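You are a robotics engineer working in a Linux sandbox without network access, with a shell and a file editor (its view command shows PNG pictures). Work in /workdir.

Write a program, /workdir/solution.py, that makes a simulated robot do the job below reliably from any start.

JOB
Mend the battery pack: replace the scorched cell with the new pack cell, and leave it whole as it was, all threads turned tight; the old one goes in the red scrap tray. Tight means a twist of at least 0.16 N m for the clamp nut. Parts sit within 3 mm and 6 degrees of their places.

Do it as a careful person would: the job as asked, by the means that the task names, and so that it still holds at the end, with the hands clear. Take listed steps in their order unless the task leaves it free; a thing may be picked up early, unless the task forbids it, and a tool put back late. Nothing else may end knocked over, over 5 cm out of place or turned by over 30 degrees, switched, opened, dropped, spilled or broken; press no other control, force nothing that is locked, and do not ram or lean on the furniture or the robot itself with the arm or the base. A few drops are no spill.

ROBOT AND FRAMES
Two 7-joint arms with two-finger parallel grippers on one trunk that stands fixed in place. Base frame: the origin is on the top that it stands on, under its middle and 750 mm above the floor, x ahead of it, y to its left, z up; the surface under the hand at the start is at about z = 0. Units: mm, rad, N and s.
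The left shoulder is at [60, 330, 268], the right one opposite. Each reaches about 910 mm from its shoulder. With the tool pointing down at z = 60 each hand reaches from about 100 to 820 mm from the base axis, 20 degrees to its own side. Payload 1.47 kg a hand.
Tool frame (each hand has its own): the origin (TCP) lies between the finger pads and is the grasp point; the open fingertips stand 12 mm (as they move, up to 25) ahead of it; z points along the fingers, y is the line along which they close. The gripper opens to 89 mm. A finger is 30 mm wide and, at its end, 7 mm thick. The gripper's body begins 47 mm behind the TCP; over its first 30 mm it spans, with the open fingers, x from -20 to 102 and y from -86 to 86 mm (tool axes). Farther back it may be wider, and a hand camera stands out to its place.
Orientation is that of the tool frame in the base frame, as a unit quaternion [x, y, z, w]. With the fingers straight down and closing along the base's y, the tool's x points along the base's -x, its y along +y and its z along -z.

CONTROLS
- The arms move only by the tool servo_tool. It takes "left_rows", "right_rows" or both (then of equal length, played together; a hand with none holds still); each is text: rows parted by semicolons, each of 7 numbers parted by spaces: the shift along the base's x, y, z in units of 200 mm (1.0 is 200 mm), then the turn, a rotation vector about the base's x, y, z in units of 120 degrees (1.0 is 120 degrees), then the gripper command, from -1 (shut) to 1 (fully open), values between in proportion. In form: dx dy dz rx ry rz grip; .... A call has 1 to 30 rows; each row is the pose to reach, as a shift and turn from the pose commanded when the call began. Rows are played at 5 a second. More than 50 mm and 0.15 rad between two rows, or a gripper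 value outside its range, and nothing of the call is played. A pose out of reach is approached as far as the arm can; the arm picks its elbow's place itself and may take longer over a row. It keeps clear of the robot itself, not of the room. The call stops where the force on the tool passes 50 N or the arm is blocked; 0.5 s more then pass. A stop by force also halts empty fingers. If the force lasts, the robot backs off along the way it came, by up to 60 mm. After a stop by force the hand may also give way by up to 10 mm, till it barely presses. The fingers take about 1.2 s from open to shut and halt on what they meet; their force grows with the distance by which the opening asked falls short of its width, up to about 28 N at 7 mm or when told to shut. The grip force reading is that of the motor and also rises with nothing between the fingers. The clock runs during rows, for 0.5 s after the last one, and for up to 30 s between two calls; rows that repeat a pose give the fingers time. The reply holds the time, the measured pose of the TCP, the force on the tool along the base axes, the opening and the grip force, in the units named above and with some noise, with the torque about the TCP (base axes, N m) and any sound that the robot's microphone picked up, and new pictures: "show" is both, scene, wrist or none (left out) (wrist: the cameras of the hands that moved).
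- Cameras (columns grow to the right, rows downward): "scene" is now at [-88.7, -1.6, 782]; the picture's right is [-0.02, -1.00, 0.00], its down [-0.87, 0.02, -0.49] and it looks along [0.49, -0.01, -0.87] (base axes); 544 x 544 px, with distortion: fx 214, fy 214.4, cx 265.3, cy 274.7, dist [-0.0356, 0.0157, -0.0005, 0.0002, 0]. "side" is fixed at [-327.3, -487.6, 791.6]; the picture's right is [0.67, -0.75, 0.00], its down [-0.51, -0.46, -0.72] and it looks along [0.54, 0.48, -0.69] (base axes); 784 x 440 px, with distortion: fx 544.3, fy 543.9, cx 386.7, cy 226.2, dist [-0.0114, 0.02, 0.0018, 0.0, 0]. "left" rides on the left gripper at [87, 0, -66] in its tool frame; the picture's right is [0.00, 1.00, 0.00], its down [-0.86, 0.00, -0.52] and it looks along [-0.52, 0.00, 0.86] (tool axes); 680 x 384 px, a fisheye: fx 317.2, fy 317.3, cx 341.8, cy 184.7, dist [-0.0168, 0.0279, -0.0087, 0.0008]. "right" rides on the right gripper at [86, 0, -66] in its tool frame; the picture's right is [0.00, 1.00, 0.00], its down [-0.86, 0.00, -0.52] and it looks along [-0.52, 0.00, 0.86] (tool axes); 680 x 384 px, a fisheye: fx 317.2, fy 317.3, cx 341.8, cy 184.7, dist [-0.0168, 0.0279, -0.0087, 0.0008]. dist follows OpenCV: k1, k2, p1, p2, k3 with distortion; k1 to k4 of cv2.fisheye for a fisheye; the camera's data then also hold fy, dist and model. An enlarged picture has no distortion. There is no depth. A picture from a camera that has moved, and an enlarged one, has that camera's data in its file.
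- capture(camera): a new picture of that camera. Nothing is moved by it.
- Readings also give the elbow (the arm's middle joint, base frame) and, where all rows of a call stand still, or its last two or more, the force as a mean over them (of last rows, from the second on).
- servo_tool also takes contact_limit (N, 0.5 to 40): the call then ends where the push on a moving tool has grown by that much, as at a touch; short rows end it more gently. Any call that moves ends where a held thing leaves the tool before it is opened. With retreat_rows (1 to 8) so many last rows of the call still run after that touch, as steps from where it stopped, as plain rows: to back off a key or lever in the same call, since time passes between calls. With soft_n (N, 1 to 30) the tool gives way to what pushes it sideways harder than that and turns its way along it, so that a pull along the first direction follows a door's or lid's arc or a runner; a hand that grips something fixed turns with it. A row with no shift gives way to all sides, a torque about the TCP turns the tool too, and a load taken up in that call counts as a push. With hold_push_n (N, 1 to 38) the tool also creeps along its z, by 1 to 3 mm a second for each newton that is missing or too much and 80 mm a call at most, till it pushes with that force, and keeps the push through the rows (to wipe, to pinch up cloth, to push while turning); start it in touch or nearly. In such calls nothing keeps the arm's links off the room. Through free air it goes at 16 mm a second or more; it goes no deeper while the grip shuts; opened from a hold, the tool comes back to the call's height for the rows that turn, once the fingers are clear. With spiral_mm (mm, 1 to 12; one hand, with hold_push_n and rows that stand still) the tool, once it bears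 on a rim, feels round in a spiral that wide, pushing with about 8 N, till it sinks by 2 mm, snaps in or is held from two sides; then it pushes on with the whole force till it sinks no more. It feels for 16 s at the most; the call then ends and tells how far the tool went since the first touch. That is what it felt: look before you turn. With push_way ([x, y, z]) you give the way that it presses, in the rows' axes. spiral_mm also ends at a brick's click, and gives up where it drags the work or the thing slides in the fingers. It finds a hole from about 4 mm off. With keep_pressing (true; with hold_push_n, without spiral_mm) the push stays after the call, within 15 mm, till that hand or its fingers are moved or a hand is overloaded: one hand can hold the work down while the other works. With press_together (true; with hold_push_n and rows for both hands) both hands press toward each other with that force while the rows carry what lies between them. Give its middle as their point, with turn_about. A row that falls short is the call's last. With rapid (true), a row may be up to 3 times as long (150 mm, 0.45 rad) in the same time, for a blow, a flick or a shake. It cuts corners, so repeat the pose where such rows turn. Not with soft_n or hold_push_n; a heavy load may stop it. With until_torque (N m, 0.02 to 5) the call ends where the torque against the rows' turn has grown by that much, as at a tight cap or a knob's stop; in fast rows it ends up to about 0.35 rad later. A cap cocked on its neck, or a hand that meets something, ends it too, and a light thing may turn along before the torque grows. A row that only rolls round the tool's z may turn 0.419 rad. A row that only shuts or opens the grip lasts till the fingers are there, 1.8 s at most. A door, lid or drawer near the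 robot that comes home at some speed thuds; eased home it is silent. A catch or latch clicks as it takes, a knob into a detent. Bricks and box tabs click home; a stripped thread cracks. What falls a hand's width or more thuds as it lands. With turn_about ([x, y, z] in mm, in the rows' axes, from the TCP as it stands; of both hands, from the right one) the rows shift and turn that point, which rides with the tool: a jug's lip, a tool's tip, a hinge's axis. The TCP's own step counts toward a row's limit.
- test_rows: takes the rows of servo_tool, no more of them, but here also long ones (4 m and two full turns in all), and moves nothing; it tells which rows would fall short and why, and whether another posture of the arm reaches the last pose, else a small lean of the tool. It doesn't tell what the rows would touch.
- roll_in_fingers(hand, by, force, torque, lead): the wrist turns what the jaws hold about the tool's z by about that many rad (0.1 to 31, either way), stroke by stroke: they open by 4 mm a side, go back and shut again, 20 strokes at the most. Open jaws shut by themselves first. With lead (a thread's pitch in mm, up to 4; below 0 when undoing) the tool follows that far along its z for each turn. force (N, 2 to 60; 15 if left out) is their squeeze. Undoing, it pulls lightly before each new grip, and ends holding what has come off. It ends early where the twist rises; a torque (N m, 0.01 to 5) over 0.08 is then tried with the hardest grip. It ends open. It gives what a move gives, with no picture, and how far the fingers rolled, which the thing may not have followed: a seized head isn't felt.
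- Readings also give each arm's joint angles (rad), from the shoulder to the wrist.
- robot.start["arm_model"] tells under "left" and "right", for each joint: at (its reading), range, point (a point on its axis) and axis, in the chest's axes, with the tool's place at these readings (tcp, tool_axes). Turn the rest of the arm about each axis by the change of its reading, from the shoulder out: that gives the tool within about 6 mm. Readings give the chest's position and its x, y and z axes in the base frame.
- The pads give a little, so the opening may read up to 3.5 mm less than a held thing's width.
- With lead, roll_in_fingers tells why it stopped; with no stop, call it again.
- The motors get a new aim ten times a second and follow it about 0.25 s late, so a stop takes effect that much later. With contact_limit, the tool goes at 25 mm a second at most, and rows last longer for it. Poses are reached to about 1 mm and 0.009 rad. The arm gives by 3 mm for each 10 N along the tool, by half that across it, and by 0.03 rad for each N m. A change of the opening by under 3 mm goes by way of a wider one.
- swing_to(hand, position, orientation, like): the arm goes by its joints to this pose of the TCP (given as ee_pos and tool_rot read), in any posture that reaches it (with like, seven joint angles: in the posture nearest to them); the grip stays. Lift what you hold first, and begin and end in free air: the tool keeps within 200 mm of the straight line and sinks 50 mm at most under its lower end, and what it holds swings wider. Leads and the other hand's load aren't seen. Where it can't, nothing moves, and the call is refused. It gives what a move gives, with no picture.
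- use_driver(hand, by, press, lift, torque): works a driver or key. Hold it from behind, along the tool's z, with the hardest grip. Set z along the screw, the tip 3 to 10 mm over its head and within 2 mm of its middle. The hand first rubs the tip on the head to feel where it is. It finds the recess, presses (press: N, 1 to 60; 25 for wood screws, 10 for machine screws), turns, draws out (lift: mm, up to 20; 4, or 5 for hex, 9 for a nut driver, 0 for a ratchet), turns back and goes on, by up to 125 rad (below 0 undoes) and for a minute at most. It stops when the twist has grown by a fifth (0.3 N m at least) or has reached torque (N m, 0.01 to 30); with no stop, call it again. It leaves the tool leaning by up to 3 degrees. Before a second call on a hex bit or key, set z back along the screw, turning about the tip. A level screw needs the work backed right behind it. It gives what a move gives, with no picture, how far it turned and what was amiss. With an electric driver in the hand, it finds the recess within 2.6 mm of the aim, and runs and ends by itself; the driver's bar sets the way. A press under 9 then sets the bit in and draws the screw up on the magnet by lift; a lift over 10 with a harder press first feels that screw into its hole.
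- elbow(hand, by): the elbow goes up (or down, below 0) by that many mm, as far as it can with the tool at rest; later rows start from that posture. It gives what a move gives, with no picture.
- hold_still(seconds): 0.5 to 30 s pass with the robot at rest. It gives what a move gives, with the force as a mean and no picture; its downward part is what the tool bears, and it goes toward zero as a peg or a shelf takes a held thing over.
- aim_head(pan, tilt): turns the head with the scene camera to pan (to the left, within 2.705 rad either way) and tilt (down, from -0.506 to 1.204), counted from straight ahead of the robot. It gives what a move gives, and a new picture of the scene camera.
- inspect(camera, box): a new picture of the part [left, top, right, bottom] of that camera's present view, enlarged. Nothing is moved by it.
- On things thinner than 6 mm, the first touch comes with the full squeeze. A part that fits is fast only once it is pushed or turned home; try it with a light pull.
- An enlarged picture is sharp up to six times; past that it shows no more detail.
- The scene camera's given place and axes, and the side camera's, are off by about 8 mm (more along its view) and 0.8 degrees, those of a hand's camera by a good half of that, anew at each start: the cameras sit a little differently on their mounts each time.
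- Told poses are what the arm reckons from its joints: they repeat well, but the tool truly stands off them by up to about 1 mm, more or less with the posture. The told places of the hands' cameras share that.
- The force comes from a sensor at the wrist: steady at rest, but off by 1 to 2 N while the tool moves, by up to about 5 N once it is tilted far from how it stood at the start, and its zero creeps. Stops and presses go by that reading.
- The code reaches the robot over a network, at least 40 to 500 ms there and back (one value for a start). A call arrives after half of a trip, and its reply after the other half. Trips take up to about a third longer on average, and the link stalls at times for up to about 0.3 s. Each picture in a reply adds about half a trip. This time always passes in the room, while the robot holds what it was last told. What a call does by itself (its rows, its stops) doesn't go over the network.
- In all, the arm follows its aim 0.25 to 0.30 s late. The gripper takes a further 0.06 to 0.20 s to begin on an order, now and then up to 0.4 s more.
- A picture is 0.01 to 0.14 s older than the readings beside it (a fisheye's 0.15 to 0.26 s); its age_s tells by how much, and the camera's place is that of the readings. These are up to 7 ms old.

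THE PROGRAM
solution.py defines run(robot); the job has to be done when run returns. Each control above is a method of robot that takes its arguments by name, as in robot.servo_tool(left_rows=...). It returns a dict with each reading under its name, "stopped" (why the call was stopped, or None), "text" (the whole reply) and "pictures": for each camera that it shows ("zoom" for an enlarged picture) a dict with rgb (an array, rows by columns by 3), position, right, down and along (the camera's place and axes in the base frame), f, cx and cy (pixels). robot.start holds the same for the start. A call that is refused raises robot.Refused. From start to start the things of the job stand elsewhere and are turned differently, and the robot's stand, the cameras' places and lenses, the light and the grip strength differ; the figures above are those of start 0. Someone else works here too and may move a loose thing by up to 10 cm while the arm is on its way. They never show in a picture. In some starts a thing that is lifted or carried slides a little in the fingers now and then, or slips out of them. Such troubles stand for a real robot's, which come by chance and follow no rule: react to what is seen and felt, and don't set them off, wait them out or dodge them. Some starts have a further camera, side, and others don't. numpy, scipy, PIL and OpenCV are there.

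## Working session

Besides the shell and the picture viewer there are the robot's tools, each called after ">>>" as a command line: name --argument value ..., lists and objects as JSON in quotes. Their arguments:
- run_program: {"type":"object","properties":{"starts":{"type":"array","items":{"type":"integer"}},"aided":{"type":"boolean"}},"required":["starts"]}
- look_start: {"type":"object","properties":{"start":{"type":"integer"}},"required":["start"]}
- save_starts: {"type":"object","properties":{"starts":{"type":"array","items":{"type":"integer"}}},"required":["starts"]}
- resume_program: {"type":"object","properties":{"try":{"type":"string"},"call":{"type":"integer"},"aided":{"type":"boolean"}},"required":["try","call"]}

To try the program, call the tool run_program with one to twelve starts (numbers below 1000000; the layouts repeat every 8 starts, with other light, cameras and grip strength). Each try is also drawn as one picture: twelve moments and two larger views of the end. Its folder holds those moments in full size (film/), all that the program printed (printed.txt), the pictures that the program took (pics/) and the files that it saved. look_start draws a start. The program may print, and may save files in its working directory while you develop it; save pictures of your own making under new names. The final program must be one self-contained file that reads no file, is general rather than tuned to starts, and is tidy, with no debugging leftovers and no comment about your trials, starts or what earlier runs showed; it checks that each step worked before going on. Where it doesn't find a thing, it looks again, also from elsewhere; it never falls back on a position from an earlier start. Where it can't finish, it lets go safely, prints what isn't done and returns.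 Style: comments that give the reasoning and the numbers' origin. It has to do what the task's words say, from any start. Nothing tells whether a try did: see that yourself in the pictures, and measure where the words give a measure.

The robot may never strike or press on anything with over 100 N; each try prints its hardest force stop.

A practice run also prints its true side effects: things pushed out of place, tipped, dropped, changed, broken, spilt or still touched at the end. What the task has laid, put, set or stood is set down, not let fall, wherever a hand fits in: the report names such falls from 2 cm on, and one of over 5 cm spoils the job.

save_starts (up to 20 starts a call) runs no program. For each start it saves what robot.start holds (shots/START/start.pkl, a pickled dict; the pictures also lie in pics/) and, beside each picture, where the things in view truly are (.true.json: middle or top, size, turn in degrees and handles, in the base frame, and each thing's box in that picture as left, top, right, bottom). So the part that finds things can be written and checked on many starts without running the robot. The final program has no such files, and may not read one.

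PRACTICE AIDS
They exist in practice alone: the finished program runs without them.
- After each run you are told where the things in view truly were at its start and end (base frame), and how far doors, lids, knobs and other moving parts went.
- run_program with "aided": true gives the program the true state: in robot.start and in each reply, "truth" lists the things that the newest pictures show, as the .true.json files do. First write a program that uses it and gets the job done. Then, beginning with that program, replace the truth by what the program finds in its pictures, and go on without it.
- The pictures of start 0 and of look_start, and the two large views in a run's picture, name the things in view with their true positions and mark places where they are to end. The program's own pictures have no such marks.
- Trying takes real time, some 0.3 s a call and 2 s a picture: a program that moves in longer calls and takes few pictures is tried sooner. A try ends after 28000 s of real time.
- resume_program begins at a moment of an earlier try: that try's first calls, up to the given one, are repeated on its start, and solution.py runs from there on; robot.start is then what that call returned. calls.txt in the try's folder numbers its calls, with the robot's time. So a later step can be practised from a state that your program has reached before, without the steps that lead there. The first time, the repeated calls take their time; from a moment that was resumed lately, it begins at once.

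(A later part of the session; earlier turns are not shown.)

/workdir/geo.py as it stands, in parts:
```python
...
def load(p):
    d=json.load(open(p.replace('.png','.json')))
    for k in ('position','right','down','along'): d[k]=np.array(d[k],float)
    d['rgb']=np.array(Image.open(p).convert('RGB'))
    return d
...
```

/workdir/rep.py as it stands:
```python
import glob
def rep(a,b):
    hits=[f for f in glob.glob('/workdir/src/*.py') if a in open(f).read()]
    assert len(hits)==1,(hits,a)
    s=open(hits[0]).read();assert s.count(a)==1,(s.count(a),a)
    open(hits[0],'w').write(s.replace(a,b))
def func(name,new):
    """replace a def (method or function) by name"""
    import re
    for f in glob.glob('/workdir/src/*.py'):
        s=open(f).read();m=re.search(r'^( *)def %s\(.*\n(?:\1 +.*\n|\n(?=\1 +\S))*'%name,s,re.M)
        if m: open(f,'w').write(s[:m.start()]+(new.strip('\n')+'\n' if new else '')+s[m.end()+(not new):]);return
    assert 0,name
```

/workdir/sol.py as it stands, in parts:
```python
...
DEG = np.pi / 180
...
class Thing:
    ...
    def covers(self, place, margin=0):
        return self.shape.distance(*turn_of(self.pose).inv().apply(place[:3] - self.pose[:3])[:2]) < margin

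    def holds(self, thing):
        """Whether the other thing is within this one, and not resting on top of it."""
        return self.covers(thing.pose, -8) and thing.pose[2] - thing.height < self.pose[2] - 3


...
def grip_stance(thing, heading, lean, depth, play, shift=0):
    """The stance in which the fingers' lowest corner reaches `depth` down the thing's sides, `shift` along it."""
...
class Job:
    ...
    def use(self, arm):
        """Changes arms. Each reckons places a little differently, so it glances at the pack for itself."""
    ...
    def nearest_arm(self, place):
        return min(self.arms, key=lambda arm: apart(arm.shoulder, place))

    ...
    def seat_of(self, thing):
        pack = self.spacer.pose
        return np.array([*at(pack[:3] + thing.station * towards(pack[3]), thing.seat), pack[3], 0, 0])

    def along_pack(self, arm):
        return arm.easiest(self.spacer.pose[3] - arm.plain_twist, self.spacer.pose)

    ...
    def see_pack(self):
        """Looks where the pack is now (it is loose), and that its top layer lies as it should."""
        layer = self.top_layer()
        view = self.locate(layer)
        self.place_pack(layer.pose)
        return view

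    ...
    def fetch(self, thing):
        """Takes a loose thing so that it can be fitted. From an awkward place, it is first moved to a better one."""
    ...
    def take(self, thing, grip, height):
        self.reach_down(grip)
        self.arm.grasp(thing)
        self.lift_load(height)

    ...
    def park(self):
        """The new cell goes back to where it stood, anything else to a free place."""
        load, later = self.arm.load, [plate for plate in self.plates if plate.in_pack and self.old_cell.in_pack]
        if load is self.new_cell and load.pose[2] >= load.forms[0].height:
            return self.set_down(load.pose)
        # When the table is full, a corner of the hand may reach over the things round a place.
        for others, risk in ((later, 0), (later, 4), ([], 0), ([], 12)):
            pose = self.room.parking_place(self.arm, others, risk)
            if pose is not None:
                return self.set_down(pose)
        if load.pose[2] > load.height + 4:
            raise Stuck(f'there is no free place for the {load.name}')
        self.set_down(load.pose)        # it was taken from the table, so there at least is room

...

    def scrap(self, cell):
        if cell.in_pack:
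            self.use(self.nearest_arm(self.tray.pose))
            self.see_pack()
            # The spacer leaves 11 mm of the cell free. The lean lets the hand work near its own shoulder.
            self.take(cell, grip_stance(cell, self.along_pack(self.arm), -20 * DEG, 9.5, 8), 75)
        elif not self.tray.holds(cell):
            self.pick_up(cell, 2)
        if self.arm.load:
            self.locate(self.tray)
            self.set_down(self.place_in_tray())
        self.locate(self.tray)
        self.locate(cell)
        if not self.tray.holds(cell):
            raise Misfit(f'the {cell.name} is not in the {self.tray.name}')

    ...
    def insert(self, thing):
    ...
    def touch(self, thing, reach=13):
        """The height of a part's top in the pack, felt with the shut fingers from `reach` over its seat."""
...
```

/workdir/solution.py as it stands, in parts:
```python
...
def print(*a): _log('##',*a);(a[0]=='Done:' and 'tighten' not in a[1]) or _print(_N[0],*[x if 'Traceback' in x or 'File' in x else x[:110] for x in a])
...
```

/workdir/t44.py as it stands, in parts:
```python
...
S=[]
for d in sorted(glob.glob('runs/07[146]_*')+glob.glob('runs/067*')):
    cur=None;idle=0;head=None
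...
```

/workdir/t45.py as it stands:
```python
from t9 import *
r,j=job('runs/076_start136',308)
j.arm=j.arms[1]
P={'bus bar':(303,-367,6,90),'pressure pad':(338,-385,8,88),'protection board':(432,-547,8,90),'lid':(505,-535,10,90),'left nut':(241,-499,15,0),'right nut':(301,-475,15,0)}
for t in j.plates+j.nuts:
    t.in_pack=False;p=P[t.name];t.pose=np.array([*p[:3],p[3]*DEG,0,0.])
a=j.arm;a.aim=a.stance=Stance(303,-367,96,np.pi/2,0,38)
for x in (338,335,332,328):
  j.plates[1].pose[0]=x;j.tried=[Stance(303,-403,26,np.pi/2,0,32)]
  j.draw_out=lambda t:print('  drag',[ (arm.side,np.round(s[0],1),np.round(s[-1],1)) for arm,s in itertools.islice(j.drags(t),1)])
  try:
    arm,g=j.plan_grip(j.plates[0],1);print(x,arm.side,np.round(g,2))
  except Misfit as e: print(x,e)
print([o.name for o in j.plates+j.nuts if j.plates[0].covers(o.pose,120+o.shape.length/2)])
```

```bash
cd /workdir && sed -n 286,556p src/e_job.py
```

```text
            pose, quality = best_fit(close, rims, guesses, (5, 5, 5, turning, 0, 0))
            level = min(self.levels(thing, pose), key=lambda z: abs(z - pose[2]))
            if abs(level - pose[2]) < (0.06 if thing.tipped else 0.035) * (close.origin[2] - level):
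                # The line of sight is surer than the distance along it.
                pose[:3] += (pose[:3] - close.origin) * (level - pose[2]) / (pose[2] - close.origin[2])
                pose, quality = fit_pose(close, rims, pose, (5, 5, 0, turning, 0, 0), reaches=(2, 1.5))
            elif thing.in_pack or not level < pose[2] < self.highest(thing, pose):
                quality = 0
            # A loose plate may lie askew on something. On empty table, only a shadow makes it look so.
            if (thing in self.plates and not thing.in_pack
                    and quality < (SEEN if self.room.empty(thing.outline_at(pose), thing) else 0.7)):
                guesses = [blot + [*(close.origin - blot[:3]) * nearer, 0, pitch, 0]
                           for nearer in (0.03, 0.08) for pitch in (-0.2, 0, 0.2)]
                askew, better = best_fit(close, rims, guesses, (8, 8, 10, turning, 0.2, 0.2))
                if 0.8 * better > max(quality, SEEN) and thing.height < askew[2] < self.highest(thing, askew):
                    pose, quality = askew, better
            if quality > best and possible(pose):
                if last is not None and np.cos(pose[3] - last[3]) < 0:
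                    pose[3:] = pose[3] + np.pi, -pose[4], -pose[5]
                thing.pose, best = pose, quality
            if best > SURE:
                break
        return best if best > least else 0

    def spot(self, thing, view, centre, span):
        """As `sight`, for a thing that may have fallen over. It takes the form that fits best."""
        best, found = 0, thing.forms[0]
        for form in thing.forms:
            thing.assume(form)
            quality = self.sight(thing, view, centre, span, best)
            if quality:
                best, found = quality, form
            if best > SURE or thing.in_pack or not thing.fallen:
                break
        thing.assume(found)
        return best

    def has_room(self, thing, pose):
        """If not, what shows there is something else: a print on the leaflet, the robot, the thing's twin."""
        spine = np.outer([-0.5, 0, 0.5], towards(pose[3])) * (thing.shape.length - thing.shape.width)
        sharing = self.old_cell if thing is self.tray else self.tray
        heights = self.room.height(pose[:3] + spine, -3, thing, sharing)
        return thing.in_pack or (heights.min() < pose[2] - 3 and heights[1] < pose[2] + 30)

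    def above(self, thing, place, height=90, lean=0):
        """The stance from which to look down on a thing: along it if it is a plate, short of it by a wall."""
        arm = self.arm
        along = place is thing.pose and not thing.round and thing is not self.tray
        wanted = arm.easiest(place[3] - arm.plain_twist, place) if along else arm.aim.heading
        opening = 0 if arm.load else min(thing.shape.width + 20, 56)
        options = []
        for short, heading in itertools.product((0, 60), arm.easiest(wanted + COMPASS, place)):
            stance = Stance(*place[:3] + height * UP - short * towards(arm.bearing(place)), heading, lean, opening)
            lift = max(self.room.lift(arm, stance, 12)[0] + 8, 0)
            awkward = 10 * abs(heading - wanted) + 8 * abs(heading - arm.bearing(place))
            options.append((lift + awkward + 500 * along * abs(np.sin(heading - wanted)) + 10 * short,
                            stance.raised(lift)))
        return min(options)[1]

    def lookouts(self, thing):
        """Brings the hand to one place after another from which the thing may show."""
        last = thing.pose
        places = [np.array([x, side * y, 0]) for x, y in ((120, 130), (230, 330), (420, 330), (250, 520), (450, 540))
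                  for side in (-1, 1)]
        places.sort(key=lambda place: apart(place, self.arm.aim if last is None else last))
        looks = [] if last is None else [(last, 90, 0, 110), (last, 250, WIDE_LEAN, 220)]
        looks += [(place, 330, WIDE_LEAN, 240) for place in places if not thing.in_pack]
        for place, height, lean, span in looks:
            self.use(self.arm_for(place))
            stance = self.above(thing, place, height, lean)
            if self.room.route(self.arm, stance):
                self.travel(stance)
                yield place, span

    def locate(self, thing):
        """Finds a thing, and returns a view of it from straight above."""
        for centre, span in self.lookouts(thing):
            for _ in range(3):
                view = self.arm.look()
                if not self.spot(thing, view, centre, span):
                    break
                stance, aim = self.above(thing, thing.pose), self.arm.aim
                if np.linalg.norm(stance.point - aim.point) < 12 and abs(stance.heading - aim.heading) < 0.15:
                    return view
                self.use(self.arm_for(thing.pose))
                self.travel(self.above(thing, thing.pose))
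                centre, span = thing.pose, 110
        raise Stuck(f'the {thing.name} is nowhere to be seen')

    def look_for(self, thing):
        """Finds a part that was lost. Over the pack, it may have fallen into its seat."""
        if thing in self.cells and apart(thing.pose, self.seat_of(thing)) < 10:
            # Too little shows of a cell in its hole.
            thing.in_pack = abs(self.touch(thing, 30) - thing.seat) < 2
        if not thing.in_pack:
            thing.fallen = True
            self.locate(thing)
            thing.in_pack = np.linalg.norm((thing.pose - self.seat_of(thing))[:3]) < 3

    def find_scorched_cell(self):
        """It is the one without a white cap."""
        view, cell = self.see_pack(), self.old_cell
        caps = []
        for cell.station in CELL_STATIONS:
            caps.append(view.paleness(self.seat_of(cell)[:3], 5))
        darkest, second = np.argsort(caps)[:2]
        if caps[darkest] > 0.6 * caps[second]:
            raise Misfit('no cell looks scorched')
        cell.station = self.new_cell.station = CELL_STATIONS[darkest]
        cell.pose = self.seat_of(cell)

    # Taking things up and putting them down

    def times_tried(self, stances):
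        gaps = np.abs(np.reshape(stances, (-1, 1, 6)) - np.reshape(self.tried, (-1, 6)))
        return (gaps[..., :4] < (25, 25, 25, 0.3)).all(2).sum(1)

    def plan_grip(self, thing, fuss):
        """The arm and stance that take a loose thing most plainly (which counts `fuss` times) and with most room."""
        options, misses = [], sum(thing.covers(stance.point, 10) for stance in self.tried if stance.opening)
        # The fingers open wide where they can, but less so on every other try.
        plays = (14, 3, 20 * (misses % 2)), (7, 3, 14), (6, 0, 250)
        for arm, (play, margin, extra) in itertools.product(self.arms, plays):
            costs, grips = zip(*grips_on(thing, arm, play))
            costs = fuss * np.array(costs) + 5 * self.room.risk(grips) + extra + 150 * (arm is not self.arm)
            costs += 80 * self.times_tried(grips) + (230 if misses else 16) * self.room.cramps(grips)
            clear = self.room.lift(arm, grips, margin, thing) < 1
            options += [(costs[i], arm, grips[i]) for i in np.flatnonzero(clear)]
        for _, arm, grip in sorted(options, key=lambda option: option[0]):
            if self.gets_to(arm, grip):
                # A shadow looks like a thing in the survey, so a cramped grip gets a try. Each miss asks for more room.
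                cramped = misses > 3 or self.room.cramps([grip._replace(opening=grip.opening + 14 * misses)])[0]
                if cramped and misses and self.tried[-1].opening:
                    self.draw_out(thing)
                return arm, grip
        self.draw_out(thing)
        raise Misfit(f'no hand got round the {thing.name}')

    def drags(self, thing):
        """The ways, as (arm, stances), in which shut fingers can drag a thing to where it can be gripped."""
        room, ways = self.room, list(self.room.ways_out(thing))
        for arm in (self.arm, self.other_arm):
            grips, touches = [grip for _, grip in grips_on(thing, arm, 14)], np.array(list(touches_on(thing, arm)))
            touches = touches[(room.lift(arm, touches, 3, thing) < 1) & (self.times_tried(touches) == 0)]
            for way in ways:
                if np.all((room.lift(arm, grips + way[-1], 6, thing) > 1) | room.cramps(grips + way[-1])):
                    continue
                # A plate follows a touch on its leading half; from behind, it would swing round.
                ahead = (touches - thing.pose) @ way[-1] / np.linalg.norm(way[-1])
                for touch in touches[ahead > -FINGER_HALF]:
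                    stances = [Stance(*stance) for stance in touch + way]
                    if room.lift(arm, stances, 3, thing).max() < 1 and self.gets_to(arm, *stances):
                        yield arm, stances

    def draw_out(self, thing):
        """Drags a flat thing out of a corner, if it can. Under 6 N, the fingertips hold it better than the table."""
        if thing.height > thing.shape.length:
            return
        for arm, stances in self.drags(thing):
            self.use(arm)
            self.tried.append(stances[0])
            self.reach_down(stances[0].raised(8))
            arm.press(6)
            arm.move(*(stance._replace(z=arm.aim.z) for stance in stances),
                     step=4, strict=False, hold_push_n=6, push_way=[0, 0, -1])
            arm.forget_aim()
            thing.pose[:2] += (arm.aim.point - stances[0].point)[:2]
            self.back_off()
            self.see_pack()             # the thing may have nudged it
            raise Misfit(f'the {thing.name} had to be dragged clear first')

    def look_round(self, thing):
        """Sights the loose parts near a thing: one that was moved by 10 cm may now lie in the fingers' way."""
        for other in self.plates + self.nuts:
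            if other is not thing and not other.in_pack and thing.covers(other.pose, 120 + other.shape.length / 2):
                for centre, span in itertools.islice(self.lookouts(other), 2):
                    if self.sight(other, self.arm.look(), centre, span):
                        break

    def pick_up(self, thing, fuss=1):
        if self.tried:
            self.look_round(thing)
        view = self.locate(thing)
        if thing is self.plates[-1] and thing.fallen and not thing.tipped:
            thing.tipped = 180 * shows_feet(self.arm.zoom(view, thing, thing.pose), thing.pose)
        arm, grip = self.plan_grip(thing, fuss)
        self.use(arm)
        planned = thing.pose
        self.travel(grip.raised(35))
        # From so near, what has fallen over or is seen aslant has no clear outline; there the grip has to tell.
        if thing.round or not (thing.fallen or grip.lean):
            if not self.sight(thing, arm.look(), planned, 60) or apart(thing.pose, planned) > 6:
                raise Misfit(f'the {thing.name} has been moved')
        turn = 0 if thing.round else wrap(thing.pose[3] - planned[3], np.pi)
        self.tried.append(grip)
        self.take(thing, Stance(*grip.point + (thing.pose - planned)[:3], grip.heading + turn, *grip[4:]), 35)
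        self.tried.clear()

    def fetch(self, thing):
        """Takes a loose thing so that it can be fitted. From an awkward place, it is first moved to a better one."""
        for fuss in range(1, 6):
            self.pick_up(thing, fuss)
            if thing is self.new_cell:
                if not thing.tipped:
                    return
                self.find_cap()
            offset, twist, lean = self.arm.hold
            # A nut turns about the tool's axis. A plate goes back the same way round as it came off.
            square = abs(offset[0]) < 3 + thing.shape.length / 16 and abs(lean) < (2 if thing.round else 12) * DEG
            right_way = thing.round or np.cos(twist - self.arm.plain_twist) > 0
            if thing is self.new_cell:
                if square and right_way:
                    self.turn_over(thing)
                    return self.use(self.other_arm)
            elif square and thing.tipped:
                self.turn_over(thing)
            elif square and right_way:
                return
            elif not (thing.round or thing.tipped) and self.room.parking_place(self.arm) is None:
                return                  # with no good place to lay it down, it has to go in as it is held
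            self.park()
            self.see_pack()
        raise Misfit(f'the {thing.name} cannot be taken as it has to be')

    def find_cap(self):
        """A lying cell is held the right way round if its white end faces the camera; the other end is orange."""
        arm, cell, pose = self.arm, self.arm.load, self.arm.load_pose()
        end = pose[:3] + cell.shape.length / 2 * towards(arm.aim.heading) - cell.height / 2 * UP
        orange = arm.zoom(arm.look(), cell, pose).share('orange', end, 4)
        arm.hold = arm.hold._replace(twist=arm.plain_twist - np.pi * (orange > 0.7))

    def turn_over(self, part):
        """Rights a part: it is held on end, and the other hand takes it by its top.

        That hand keeps a cell. A plate it turns between the opened fingers, and gives it back.
        """
        arm, helper = self.arm, self.other_arm
        place = MEETING * [1, np.sign(helper.shoulder[1]), 1]
        heading, (offset, twist, lean), proper = arm.bearing(place), arm.hold, part.forms[0]
        thickness, width, length = sorted([proper.height, *proper.shape[:2]])
        overlap = min(length / 2 + offset[0] - FINGER_HALF - 4, 20)
        level = Stance(*place, heading, lean + np.pi / 2, 0)
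        self.travel(level._replace(lean=0))
        # The helper closes across the part's thickness.
        after = helper.easiest(heading + np.pi / 2, place, np.pi)
        before = helper.easiest(after + part.tipped * DEG, place, 2 * part.tipped * DEG)
        if part is self.new_cell:
            before = helper.easiest(heading, place)     # so near, the two cameras have to face away from each other
        waiting = helper.ready._replace(z=MEETING[2] + 135, opening=40)
        try:
            arm.settle(level)
            middle = arm.load_pose()[:3] + part.height / 2 * towards(heading)
            grip = Stance(*middle + (length / 2 + FINGERTIP - overlap) * UP, before, 0, waiting.opening)
            helper.move(waiting, grip._replace(z=waiting.z), pause=2)
            met = helper.feel(grip, 4)
            helper.set_opening(0)
            if met or abs(helper.stance.opening - thickness) > 3.5:
                raise Misfit(f'the {helper.side} hand did not get hold of the {part.name}')
            arm.load = None
            part.assume(proper)
            arm.set_opening(width + 25)
            if part is self.new_cell:
                helper.load, helper.hold = part, Hold((FINGERTIP - overlap) * UP, 0, 0)
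                return
            depth = FINGERTIP + 1.3 - thickness
            helper.move(helper.aim._replace(heading=after), pause=1)
            arm.move(Stance(*middle - (depth + thickness / 2) * towards(heading), *arm.aim[3:]), pause=1)
            arm.set_opening(0)
            arm.load, arm.hold = part, Hold(depth * UP, twist, lean)
        finally:
            if not helper.load:
```

```bash
cd /workdir && sed -i "s#glob.glob('runs/07\[146\]_\*')+glob.glob('runs/067\*')#glob.glob('runs/077_*')#" t44.py && python3 t44.py; cat src/c_arm.py
```

```text
146   0 14 18 19 21 25 36
146  -1 12 19 13 21 15 19 10 34 22_ 27|
146   0 22_ 7 36 34| 28
147   0 15 17_ 24 24 32_|
147   0 10 16 14 17 14 17 19 18 19 45
147   0 34 26 14 26|
148   0 14 19 21_ 23 21_ 16_ 33 35|
148   0 15 18 16 14 16 21 18 18 15 23 26 15 29|
148   0 34 29 19
149  -1 14 17 26 30 33|
149   0 8 16 13 20 17 13 17 23 21 34 30_|
149   0 35 25 16 25|
150   0 11 17 18 5_ 15 28 33 28|
150   0 14 16 18 19 15 19 11 13 17 30 20 11 19 12 31 32 24_|
150   0 40 27_ 26|
151   0 7 17 17 18 8 21 18 9 27 29 29|
151   0 10 16 12 11 12 14 19 15 21 10_ 35 35 25|
151   0 27 19 26 40|
153   0 12 20 22 17 23 23| 34
153   0 15 16 16 20 19 21 22 27 17 22| 38
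153   0 26 36 25_|
# -------------------------------------------------------------------- moving

FINGERTIP = 25.0                        # nearly shut fingers end this far ahead of the TCP
FINGER_HALF = 15.0                      # half a finger's width
ROLL_RANGE = 168 * DEG                  # of the wrist, either way from the arm's bearing
OUT_OF_REACH = 9999.0                   # the lift for a stance that no lift brings into reach


class Stance(namedtuple('Stance', 'x y z heading lean opening')):
    """A pose of the hand, and the gap between its fingers.

    `heading` is where the camera stands out to. A `lean` below 0 tilts the wrist
    that way too, about the line along which the fingers close.
    """

    @property
    def point(self):
        return np.array(self[:3])

    def raised(self, by):
        return self._replace(z=self.z + by)


def attitude(stances):
    heading, lean = np.asarray(stances).T[3:5]
    return Rotation.from_euler('ZXY', np.transpose([heading, np.full_like(lean, np.pi), lean]))


# How a thing sits in the fingers: its place in the tool frame, its heading less
# the hand's, and the lean of the hand at which it is level.
Hold = namedtuple('Hold', 'offset twist lean')


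class Arm:
    def __init__(self, robot, side):
        self.robot, self.side = robot, side
        self.shoulder = np.array([60.0, 330.0 if side == 'left' else -330.0, 268.0])
        # Straight ahead of the shoulder and higher than all that stands on the table.
        self.ready = Stance(330.0, self.shoulder[1], 400.0, 0.0, 0.0, 60.0)
        # Swung outward from there, it leaves room for the other arm on this side.
        self.rest = self.ready._replace(x=280.0, y=1.45 * self.shoulder[1])
        # The pack's heading is to the left. Over it, each hand points away from its shoulder.
        self.plain_twist = np.pi if side == 'left' else 0.0
        self.fix = np.zeros(6)          # see View
        self.load = self.hold = None
        self.read(robot.start, 0.0)
        self.aim, self.aim_turn = self.stance, self.turn
        self.idle_force = self.idle_twist = 0.0

    def read(self, reply, heading):
        def reading(name):
            return reply.get(f'{self.side}_{name}')

        self.turn = Rotation.from_quat(reading('tool_rot'))
        x, y, z = self.turn.as_matrix().T
        heading += wrap(np.arctan2(y[0], -y[1]) - heading)
        self.stance = Stance(*reading('ee_pos'), heading, np.arctan2(x[2], -z[2]), reading('gripper_width'))
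        self.force = (reading('mean force') or reading('force'))[2]
        self.twist = reading('torque')[2]
        self.joints = reading('joint angles')
        # Left to itself, the elbow creeps round the shoulder until a joint is at its end.
        self.wound_up = abs(self.joints[0]) > 2 or abs(self.joints[2]) > 1.5

    def bearing(self, place):
        return np.arctan2(place[1] - self.shoulder[1], place[0] - self.shoulder[0])

    def is_across(self, place):
        return place[1] * np.sign(self.shoulder[1]) <= -70

    def easiest(self, heading, place, period=2 * np.pi):
        """Of the headings that do the same, the one with the least roll of the wrist."""
        return self.bearing(place) + wrap(heading - self.bearing(place), period)

    def lift_to_reach(self, stances, margin):
        """How much higher each stance has to be for the arm to take it.

        By the arm's model the wrist lies 247 mm behind the TCP and 76 mm off the
        tool's axis. The elbow lets it come 155 to 580 mm from the shoulder.
        """
        axis = attitude(stances).apply(UP)
        flange = stances[:, :3] - 247 * axis - self.shoulder
        outward = flange * [1, 1, 0]
        outward -= axis * np.sum(outward * axis, 1, keepdims=True)
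        wrist = flange - 76 * outward / np.linalg.norm(outward, axis=1, keepdims=True)
        spare = (155 + margin) ** 2 - wrist[:, 0] ** 2 - wrist[:, 1] ** 2
        lift = np.where(spare > 0, np.sqrt(np.abs(spare)) - wrist[:, 2], -np.inf)
        overwound = np.abs(stances[:, 3] - self.bearing(stances.T)) > ROLL_RANGE
        return np.where(overwound | (np.linalg.norm(wrist, axis=1) > 580), OUT_OF_REACH, lift)

    def body(self, stances):
        """Points on the underside of the hand, and of its load unless it is open, for each stance."""
        load = None if stances[:, 5].all() else self.load
        gap = (load.shape.width if load else stances[:, 5].max()) / 2
        # From the fingertips back: x from and to, y from and to (both ways), z.
        boxes = [(-15, 15, gap, gap + 9, FINGERTIP), (-15, 15, gap, gap + 13, 8), (-15, 15, gap, gap + 24, -21),
                 (-25, 25, 0, 52 + 0.8 * gap, -42), (73, 109, 0, 22, -67),
                 *((-55, 55, 0, 55, z) for z in (-85, -190, -290))]
        points = np.array([(x, side * y, z) for x0, x1, y0, y1, z in boxes for side in (-1, 1)
                           for x in np.linspace(x0, x1, int((x1 - x0) / MESH) + 2)
                           for y in np.linspace(y0, y1, int((y1 - y0) / MESH) + 2)])
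        if load:
            foot = load.shape.outline()[0][::3] - load.height * UP
            level = attitude(Stance(0, 0, 0, -self.hold.twist, self.hold.lean, 0))
            points = np.vstack([points, self.hold.offset + level.inv().apply(foot)])
        return stances[:, None, :3] + points @ attitude(stances).inv().as_matrix()

    def unwind(self):
        """Brings the arm into a posture with the elbow up and the wrist mid-range."""
        self.move(self.aim._replace(z=max(self.aim.z, self.ready.z)), strict=False)
        self.swing(self.ready, [0, -0.8, 0, 2.3, 0, 1.5, 0])

    def swing(self, stance, joints):
        self.read(self.robot.swing_to(hand=self.side, position=list(stance[:3]),
                                      orientation=attitude(stance).as_quat().tolist(), like=joints), stance.heading)
        self.forget_aim()

    def move(self, *ways, step=35, pause=0, strict=True, **options):
        """Goes straight from stance to stance. Tells whether a limit in `options` ended it."""
        rows, last = [], np.array(self.aim)
        for way in map(np.array, ways):
            shift, turn = np.linalg.norm((way - last)[:3]), np.hypot(*(way - last)[3:5])
            # A row may turn by 0.15 rad, or by 0.419 if it only rolls the hand.
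            rolls = bool(rows) and shift < 1 and way[4] == last[4] == 0
            count = int(max(shift / step, turn / (0.4 if rolls else 0.13))) + 1
            rows += [Stance(*row[:5], 0 if self.load else way[5]) for row in np.linspace(last, way, count + 1)[1:]]
            last = way
        rows += rows[-1:] * pause
        for first in range(0, len(rows), 30):
            stopped, miss = self.play(rows[first:first + 30], options)
            if stopped and options:
                return True
            if stopped or (miss > 8 and strict):
                raise Misfit(f'the {self.side} arm did not get where it was sent')
        # With its first joint near 0, the resting arm leaves the other hand no room over the nearer post.
        if ways[-1] is self.rest and self.joints[0] < 0.4 and not self.load:
            self.swing(self.rest, [0.5, -0.9, -0.5, 2.1, -0.4, 1.8, 0])
        return False

    def as_rows(self, stances):
        """The stances as the robot takes them: shifts and turns from its present aim."""
        def numbers(row):
            turn = (attitude(row) * self.aim_turn.inv()).as_rotvec()
            if abs(turn[2] - (row.heading - self.aim.heading)) > np.pi:
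                turn *= 1 - 2 * np.pi / np.linalg.norm(turn)
            return [*(row.point - self.aim.point) / 200, *turn / (120 * DEG), np.clip(row.opening / 44.5 - 1, -1, 1)]

        return {f'{self.side}_rows': ';'.join(' '.join(f'{n:.5f}' for n in numbers(row)) for row in stances)}

    def reaches(self, stances):
        """Asks the robot, which also knows how near the hand may come to its own column."""
        return 'fall short' not in self.robot.test_rows(**self.as_rows(stances))['text']

    def play(self, rows, options):
        reply = self.robot.servo_tool(**self.as_rows(rows), **options)
        end = rows[-1]
        self.read(reply, (rows[0].heading + end.heading) / 2 if reply['stopped'] else end.heading)
        # A turn counts by what it does to the end of a plate.
        miss = max(np.linalg.norm(self.stance.point - end.point), 75 * (self.turn * attitude(end).inv()).magnitude())
        self.aim, self.aim_turn = end, attitude(end)
        if reply['stopped'] or miss > 2.5:
            self.forget_aim()
        if self.load and self.stance.opening < max(self.load.shape.width - 6, 3):
            self.load.pose, lost, self.load = self.load_pose(), self.load, None
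            raise Lost(lost, 'slipped out of the fingers')
        return reply['stopped'], miss

    def forget_aim(self):
        """Rows count from the robot's aim; after a stop that is where the hand stands."""
        self.aim, self.aim_turn = self.stance._replace(opening=self.aim.opening), self.turn

    def settle(self, stance):
        """Takes a stance in free air as exactly as the arm can, and notes the sensor's zero."""
        self.move(stance, pause=2)
        if np.linalg.norm(self.stance.point - stance.point) > 0.6:
            self.forget_aim()
            self.move(stance, pause=2)
        self.idle_force, self.idle_twist = self.force, self.twist

    def feel(self, stance, force=3, step=3):
        """Goes slowly towards a stance; tells whether the hand met something."""
        return self.move(stance, step=step, contact_limit=force)

    def press(self, force, **options):
        """Lets the hand sink until it bears down with that force."""
        self.move(self.aim, pause=8, strict=False, hold_push_n=force, push_way=[0, 0, -1], **options)
        self.forget_aim()

    def lift_out(self, height, pull):
        """Lifts what is gripped, unless that takes more than `pull`: the pack tips at 4 N and lifts at 6 to 9."""
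        start = self.aim
        for rise in (2, 5, height):
            self.move(start.raised(rise), step=8, pause=3, strict=False)
            if self.idle_force - self.force > pull:
                self.move(start, step=4, strict=False)
                return False
        return True

    def set_opening(self, opening):
        self.move(self.aim._replace(opening=opening))

    def grasp(self, thing):
        self.set_opening(0)
        # The pads give by up to 3.5 mm, and the lid is 4 mm thinner in its middle. A long
        # thing may lie a little askew; any more is something else, such as a tray's wall.
        if not -5 < self.stance.opening - thing.shape.width < 1.2 + thing.shape.length / 75:
            raise Misfit(f'the fingers did not close on the {thing.name}')
        self.take_over(thing)

    def take_over(self, thing):
        self.load, thing.in_pack = thing, False
        if thing.round:
            thing.pose[3] = self.aim.heading
        self.note_hold(thing.pose)

    def release(self):
        thing, self.load.pose, self.load = self.load, self.load_pose(), None
        self.set_opening(thing.shape.width + 8)

    def note_hold(self, pose):
        twist = 0.0 if self.load.round else wrap(pose[3] - self.stance.heading)
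        lean = self.aim.lean + pose[4] * np.cos(pose[3] - self.stance.heading)
        self.hold = Hold(self.turn.inv().apply(pose[:3] - self.stance.point), twist, lean)

    def load_pose(self):
        offset, twist, lean = self.hold
        return np.array([*self.stance.point + self.turn.apply(offset),
                         self.stance.heading + twist, (lean - self.aim.lean) * np.cos(twist), 0])

    def stance_for(self, pose):
        """The stance that brings the load, level, to this pose."""
        stance = Stance(0, 0, 0, self.easiest(pose[3] - self.hold.twist, pose), self.hold.lean, 0)
        return Stance(*pose[:3] - attitude(stance).apply(self.hold.offset), *stance[3:])

    def look(self):
        return View(self.robot.capture(camera=self.side)['pictures'][self.side], self.fix)

    def zoom(self, view, thing, pose):
        """An enlarged view of the thing, which is sharper than the wide one."""
        pixels = view.pixels_round(thing, pose, 12 + thing.shape.length / 20)
        frame = np.array(view.rgb.shape[1::-1])
        size = np.clip(np.ptp(pixels, axis=0).max(), 120, frame.min())
        corner = np.clip((pixels.min(0) + pixels.max(0) - size) / 2, 0, frame - size)
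        reply = self.robot.inspect(camera=self.side, box=[int(v) for v in (*corner, *corner + size)])
        return View(reply['pictures']['zoom'], self.fix, view.white)
```

```bash
cd /workdir && cat > ed78.py <<'EOF'
from rep import *
rep('''            # Too little shows of a cell in its hole.
            thing.in_pack = abs(self.touch(thing, 30) - thing.seat) < 2
''','''            # Too little shows of a cell in its hole. One that has stuck on its way down is drawn out again.
            proud = self.touch(thing, 60) - thing.seat
            if proud > 2:
                return self.draw_cell(thing, proud)
            thing.in_pack = proud > -2
''')
rep('''    def scrap(self, cell):
        if cell.in_pack:
            self.use(self.nearest_arm(self.tray.pose))
            self.see_pack()
            # The spacer leaves 11 mm of the cell free. The lean lets the hand work near its own shoulder.
            self.take(cell, grip_stance(cell, self.along_pack(self.arm), -20 * DEG, 9.5, 8), 75)
        elif not self.tray.holds(cell):
''','''    def draw_cell(self, cell, proud=0):
        """The spacer leaves 11 mm of a cell free. The lean lets the hand work near its own shoulder."""
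        cell.pose = self.seat_of(cell)
        cell.pose[2] += proud
        self.take(cell, grip_stance(cell, self.along_pack(self.arm), -20 * DEG, 9.5, 8), 75 - proud)

    def scrap(self, cell):
        if cell.in_pack:
            self.use(self.nearest_arm(self.tray.pose))
            self.see_pack()
            self.draw_cell(cell)
        elif not (self.arm.load or self.tray.holds(cell)):
''')
rep('''        if not thing.in_pack:
            self.fetch(thing)
            self.insert(thing)
''','''        if not (thing.in_pack or self.arm.load):
            self.fetch(thing)
        if self.arm.load:
            self.insert(thing)
''')
rep('''        if load is self.new_cell and load.pose[2] >= load.forms[0].height:
''','''        if load is self.new_cell and load.pose[2] >= load.forms[0].height and not self.spacer.covers(load.pose):
''')
EOF
python3 ed78.py; bash build.sh; awk 'length>120' sol.py; python3 t45.py | tail -5; sed -n '/^class Thing/,/^def /p' src/a_parts.py; ls -ld --time-style=full-iso runs/07[2-7]* | awk '{print $7,$9}' | cut -c1-8,19-; cat build.sh
```

```text
  drag [('right', array([ 303. , -431.2,   31. ,    1.6,    0. ,    0. ]), array([ 273. , -431.2,   31. ,    1.6,    0. ,    0. ]))]
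332 no hand got round the bus bar
  drag [('right', array([ 303. , -367. ,   34. ,    1.6,    0.3,    0. ]), array([ 273. , -367. ,   34. ,    1.6,    0.3,    0. ]))]
328 no hand got round the bus bar
['bus bar', 'pressure pad', 'protection board', 'left nut', 'right nut']
class Thing:
    def __init__(self, name, shape, height, patches=(), rims=(), seat=None, station=0.0):
        self.name = name
        self.forms = [Form(shape, height, patches, rims)]
        self.assume(self.forms[0])
        self.seat = seat                # height of its top when it is in the pack
        self.station = station          # its place along the pack
        self.in_pack = seat is not None
        self.fallen = False             # only then can it have any but its first form
        self.best_lean = 0              # of the hand that takes it from the table, in degrees
        self.pose = None                # where it was last seen or put

    def assume(self, form):
        self.shape, self.height, self.patches, self.rims, self.tipped = form

    @property
    def round(self):
        return self.shape.length == self.shape.width

    def outline_at(self, pose, margin=0):
        points, normals = self.shape.outline()
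        return turn_of(pose).apply(points + margin * normals) + pose[:3]

    def covers(self, place, margin=0):
        return self.shape.distance(*turn_of(self.pose).inv().apply(place[:3] - self.pose[:3])[:2]) < margin

    def holds(self, thing):
        """Whether the other thing is within this one, and not resting on top of it."""
        return self.covers(thing.pose, -8) and thing.pose[2] - thing.height < self.pose[2] - 3


# Sizes and heights are measured on the parts themselves.
POST = 64.0                             # from the pack's middle to a post
POST_TOP = 118.0
CELL_TOP = 75.0
SPACER_TOP = 64.0
BASE_TOP = 10.0
CELL_STATIONS = (-39.0, -13.0, 13.0, 39.0)
PITCH = 1.0                             # of the posts' thread
TRAY_FLOOR = 4.0
MESH = 16.0                             # the hand is tested for room at points so far apart; a post counts as so thick
CELL_CAP = disc(14.2)                   # the white end of a sound cell, 1.3 mm under its pole
NUT_RIM = Rim('dark', disc(25.6), 8.5, z=-0.5)


def on_edge(plate, colour):
07:03:32 runs/072_start118
07:03:30 runs/072_start119
07:03:52 runs/072_start120
07:03:32 runs/072_start121
07:03:58 runs/072_start122
07:03:33 runs/072_start123
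07:14:04 runs/073_start118
07:14:04 runs/073_start119
07:34:43 runs/073_start120
07:31:15 runs/073_start121
07:25:17 runs/073_start122
07:19:25 runs/073_start123
07:28:30 runs/073_start124
07:21:26 runs/073_start125
08:15:15 runs/074_start126
07:59:43 runs/074_start127
08:07:38 runs/074_start128
08:12:51 runs/074_start129
08:16:01 runs/074_start130
08:10:37 runs/074_start131
08:19:57 runs/074_start132
08:14:23 runs/074_start133
08:14:26 runs/074_start134
08:11:37 runs/074_start135
08:22:14 runs/075_start0
08:36:31 runs/076_start136
08:50:39 runs/076_start137
08:51:25 runs/076_start138
08:53:48 runs/076_start139
08:51:19 runs/076_start140
08:49:45 runs/076_start141
08:50:39 runs/076_start142
08:52:33 runs/076_start143
08:53:21 runs/076_start144
08:50:48 runs/076_start145
09:21:43 runs/077_start146
09:23:52 runs/077_start147
09:26:06 runs/077_start148
09:22:15 runs/077_start149
09:26:48 runs/077_start150
09:24:06 runs/077_start151
09:10:54 runs/077_start152
09:21:40 runs/077_start153
cd /workdir; cat src/*.py > ${1:-sol.py}
```

```bash
cd /workdir && cat src/a_parts.py | head -150; python3 -m pyflakes sol.py 2>&1 | head; grep -n -i -E "trial|start [0-9]|run [0-9]|debug|truth|earlier|todo|open\(" sol.py
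```

```text
"""Mend the battery pack.

The pack is a stack on two threaded posts: four cells in a spacer, then a bus
bar, a pad, a board and a lid, clamped by two nuts. The program takes the nuts
and the plates off and parks them on free table, stands the scorched cell in the
red tray, puts the new one in its place and builds the stack up again.

Each thing is looked at just before it is touched and measured again in the
fingers before it is fitted, since things may be moved, slide or slip out.
Lengths are in mm and angles in rad, in the base frame unless said otherwise.
"""
import functools
import itertools
from collections import namedtuple

import cv2
import numpy as np
from scipy.optimize import least_squares
from scipy.spatial.transform import Rotation

UP = np.array([0.0, 0.0, 1.0])
DEG = np.pi / 180
COMPASS = np.arange(0, 360, 30) * DEG


class Stuck(Exception):
    """The job cannot go on."""


class Misfit(Exception):
    """A step has not worked, but may with a new look and a new grip."""


class Lost(Misfit):
    """A part has left the fingers before its time and has to be looked for."""

    def __init__(self, thing, how):
        super().__init__(f'the {thing.name} {how}')
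        self.thing = thing


def wrap(angle, period=2 * np.pi):
    return (angle + period / 2) % period - period / 2


def at(place, z):
    return np.array([place[0], place[1], z], float)


def towards(heading):
    return np.array([np.cos(heading), np.sin(heading), 0.0])


def apart(a, b):
    return float(np.hypot(a[0] - b[0], a[1] - b[1]))


# ------------------------------------------------------------------ the parts

class Shape(namedtuple('Shape', 'length width corner')):
    """A rectangle with round corners; a disc where all of it is corner."""

    def distance(self, x, y):
        """Signed distance from the outline, negative inside."""
        a = np.abs(x) - self.length / 2 + self.corner
        b = np.abs(y) - self.width / 2 + self.corner
        outside = np.hypot(np.maximum(a, 0), np.maximum(b, 0))
        return outside + np.minimum(np.maximum(a, b), 0) - self.corner

    def outline(self):
        """Points round the outline, and the outward direction at each."""
        half = np.array([self.length / 2 - self.corner, self.width / 2 - self.corner, 0])
        normals = [towards(a) for a in np.arange(7.5, 360, 15) * DEG]
        cores = [np.sign(n) * half for n in normals]
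        for along, across, spacing in ((0, 1, 5), (1, 0, 2)):
            for s in np.linspace(-1, 1, int(2 * half[along] / spacing)):
                for side in (-1, 1):
                    normals.append(side * np.eye(3)[across])
                    cores.append((normals[-1] + s * np.eye(3)[along]) * half)
        return np.array(cores) + self.corner * np.array(normals), np.array(normals)


def disc(diameter):
    return Shape(diameter, diameter, diameter / 2)


# A thing's pose is (x, y, z, heading, pitch, roll): the middle of its top face
# and the turn of its long axis. It is described to the cameras in two ways.
# A Patch serves the rough search: at height z the colour fills the band `has`
# and is missing from the band `lacks` (distances from the shape's outline).
# A Rim serves the exact fit: the outline of a face of that colour at (x, z),
# with an upright wall of the same colour reaching `wall` below it. For a
# `barrel`, it is the cut along the axis of a lying cylinder.
Patch = namedtuple('Patch', 'colour shape z has lacks', defaults=(0, (-99, 0), (1, 7)))
Rim = namedtuple('Rim', 'colour shape wall x z barrel', defaults=(0, 0, 0, False))
# A way in which a thing may rest, `tipped` over by so many degrees.
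Form = namedtuple('Form', 'shape height patches rims tipped', defaults=(0,))


class Thing:
    def __init__(self, name, shape, height, patches=(), rims=(), seat=None, station=0.0):
        self.name = name
        self.forms = [Form(shape, height, patches, rims)]
        self.assume(self.forms[0])
        self.seat = seat                # height of its top when it is in the pack
        self.station = station          # its place along the pack
        self.in_pack = seat is not None
        self.fallen = False             # only then can it have any but its first form
        self.best_lean = 0              # of the hand that takes it from the table, in degrees
        self.pose = None                # where it was last seen or put

    def assume(self, form):
        self.shape, self.height, self.patches, self.rims, self.tipped = form

    @property
    def round(self):
        return self.shape.length == self.shape.width

    def outline_at(self, pose, margin=0):
        points, normals = self.shape.outline()
        return turn_of(pose).apply(points + margin * normals) + pose[:3]

    def covers(self, place, margin=0):
        return self.shape.distance(*turn_of(self.pose).inv().apply(place[:3] - self.pose[:3])[:2]) < margin

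    def holds(self, thing):
        """Whether the other thing is within this one, and not resting on top of it."""
        return self.covers(thing.pose, -8) and thing.pose[2] - thing.height < self.pose[2] - 3


# Sizes and heights are measured on the parts themselves.
POST = 64.0                             # from the pack's middle to a post
POST_TOP = 118.0
CELL_TOP = 75.0
SPACER_TOP = 64.0
BASE_TOP = 10.0
CELL_STATIONS = (-39.0, -13.0, 13.0, 39.0)
PITCH = 1.0                             # of the posts' thread
TRAY_FLOOR = 4.0
MESH = 16.0                             # the hand is tested for room at points so far apart; a post counts as so thick
CELL_CAP = disc(14.2)                   # the white end of a sound cell, 1.3 mm under its pole
NUT_RIM = Rim('dark', disc(25.6), 8.5, z=-0.5)


def on_edge(plate, colour):
    (length, width, corner), height = plate.shape, plate.height
    edge = Shape(length - corner, height, 1)
    return Form(edge, width, [Patch(colour, edge, -3, lacks=(9, 15))], [Rim(colour, edge, width)], 90)
python3.13: No module named pyflakes
```

```bash
cd /workdir && cp -r src src_bak78 && bash build.sh solution.py && python3 -c "import solution; print('ok')" && wc -l solution.py && diff -r src_bak77 src
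```

```text
ok
1782 solution.py
diff -r src_bak77/e_job.py src/e_job.py
378,379c378,382
<             # Too little shows of a cell in its hole.
<             thing.in_pack = abs(self.touch(thing, 30) - thing.seat) < 2
---
>             # Too little shows of a cell in its hole. One that has stuck on its way down is drawn out again.
>             proud = self.touch(thing, 60) - thing.seat
>             if proud > 2:
>                 return self.draw_cell(thing, proud)
>             thing.in_pack = proud > -2
615c618
<         if load is self.new_cell and load.pose[2] >= load.forms[0].height:
---
>         if load is self.new_cell and load.pose[2] >= load.forms[0].height and not self.spacer.covers(load.pose):
642a646,651
>     def draw_cell(self, cell, proud=0):
>         """The spacer leaves 11 mm of a cell free. The lean lets the hand work near its own shoulder."""
>         cell.pose = self.seat_of(cell)
>         cell.pose[2] += proud
>         self.take(cell, grip_stance(cell, self.along_pack(self.arm), -20 * DEG, 9.5, 8), 75 - proud)
> 
647,649c656,657
<             # The spacer leaves 11 mm of the cell free. The lean lets the hand work near its own shoulder.
<             self.take(cell, grip_stance(cell, self.along_pack(self.arm), -20 * DEG, 9.5, 8), 75)
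<         elif not self.tray.holds(cell):
---
>             self.draw_cell(cell)
>         elif not (self.arm.load or self.tray.holds(cell)):
675c683
<         if not thing.in_pack:
---
>         if not (thing.in_pack or self.arm.load):
676a685
>         if self.arm.load:
```

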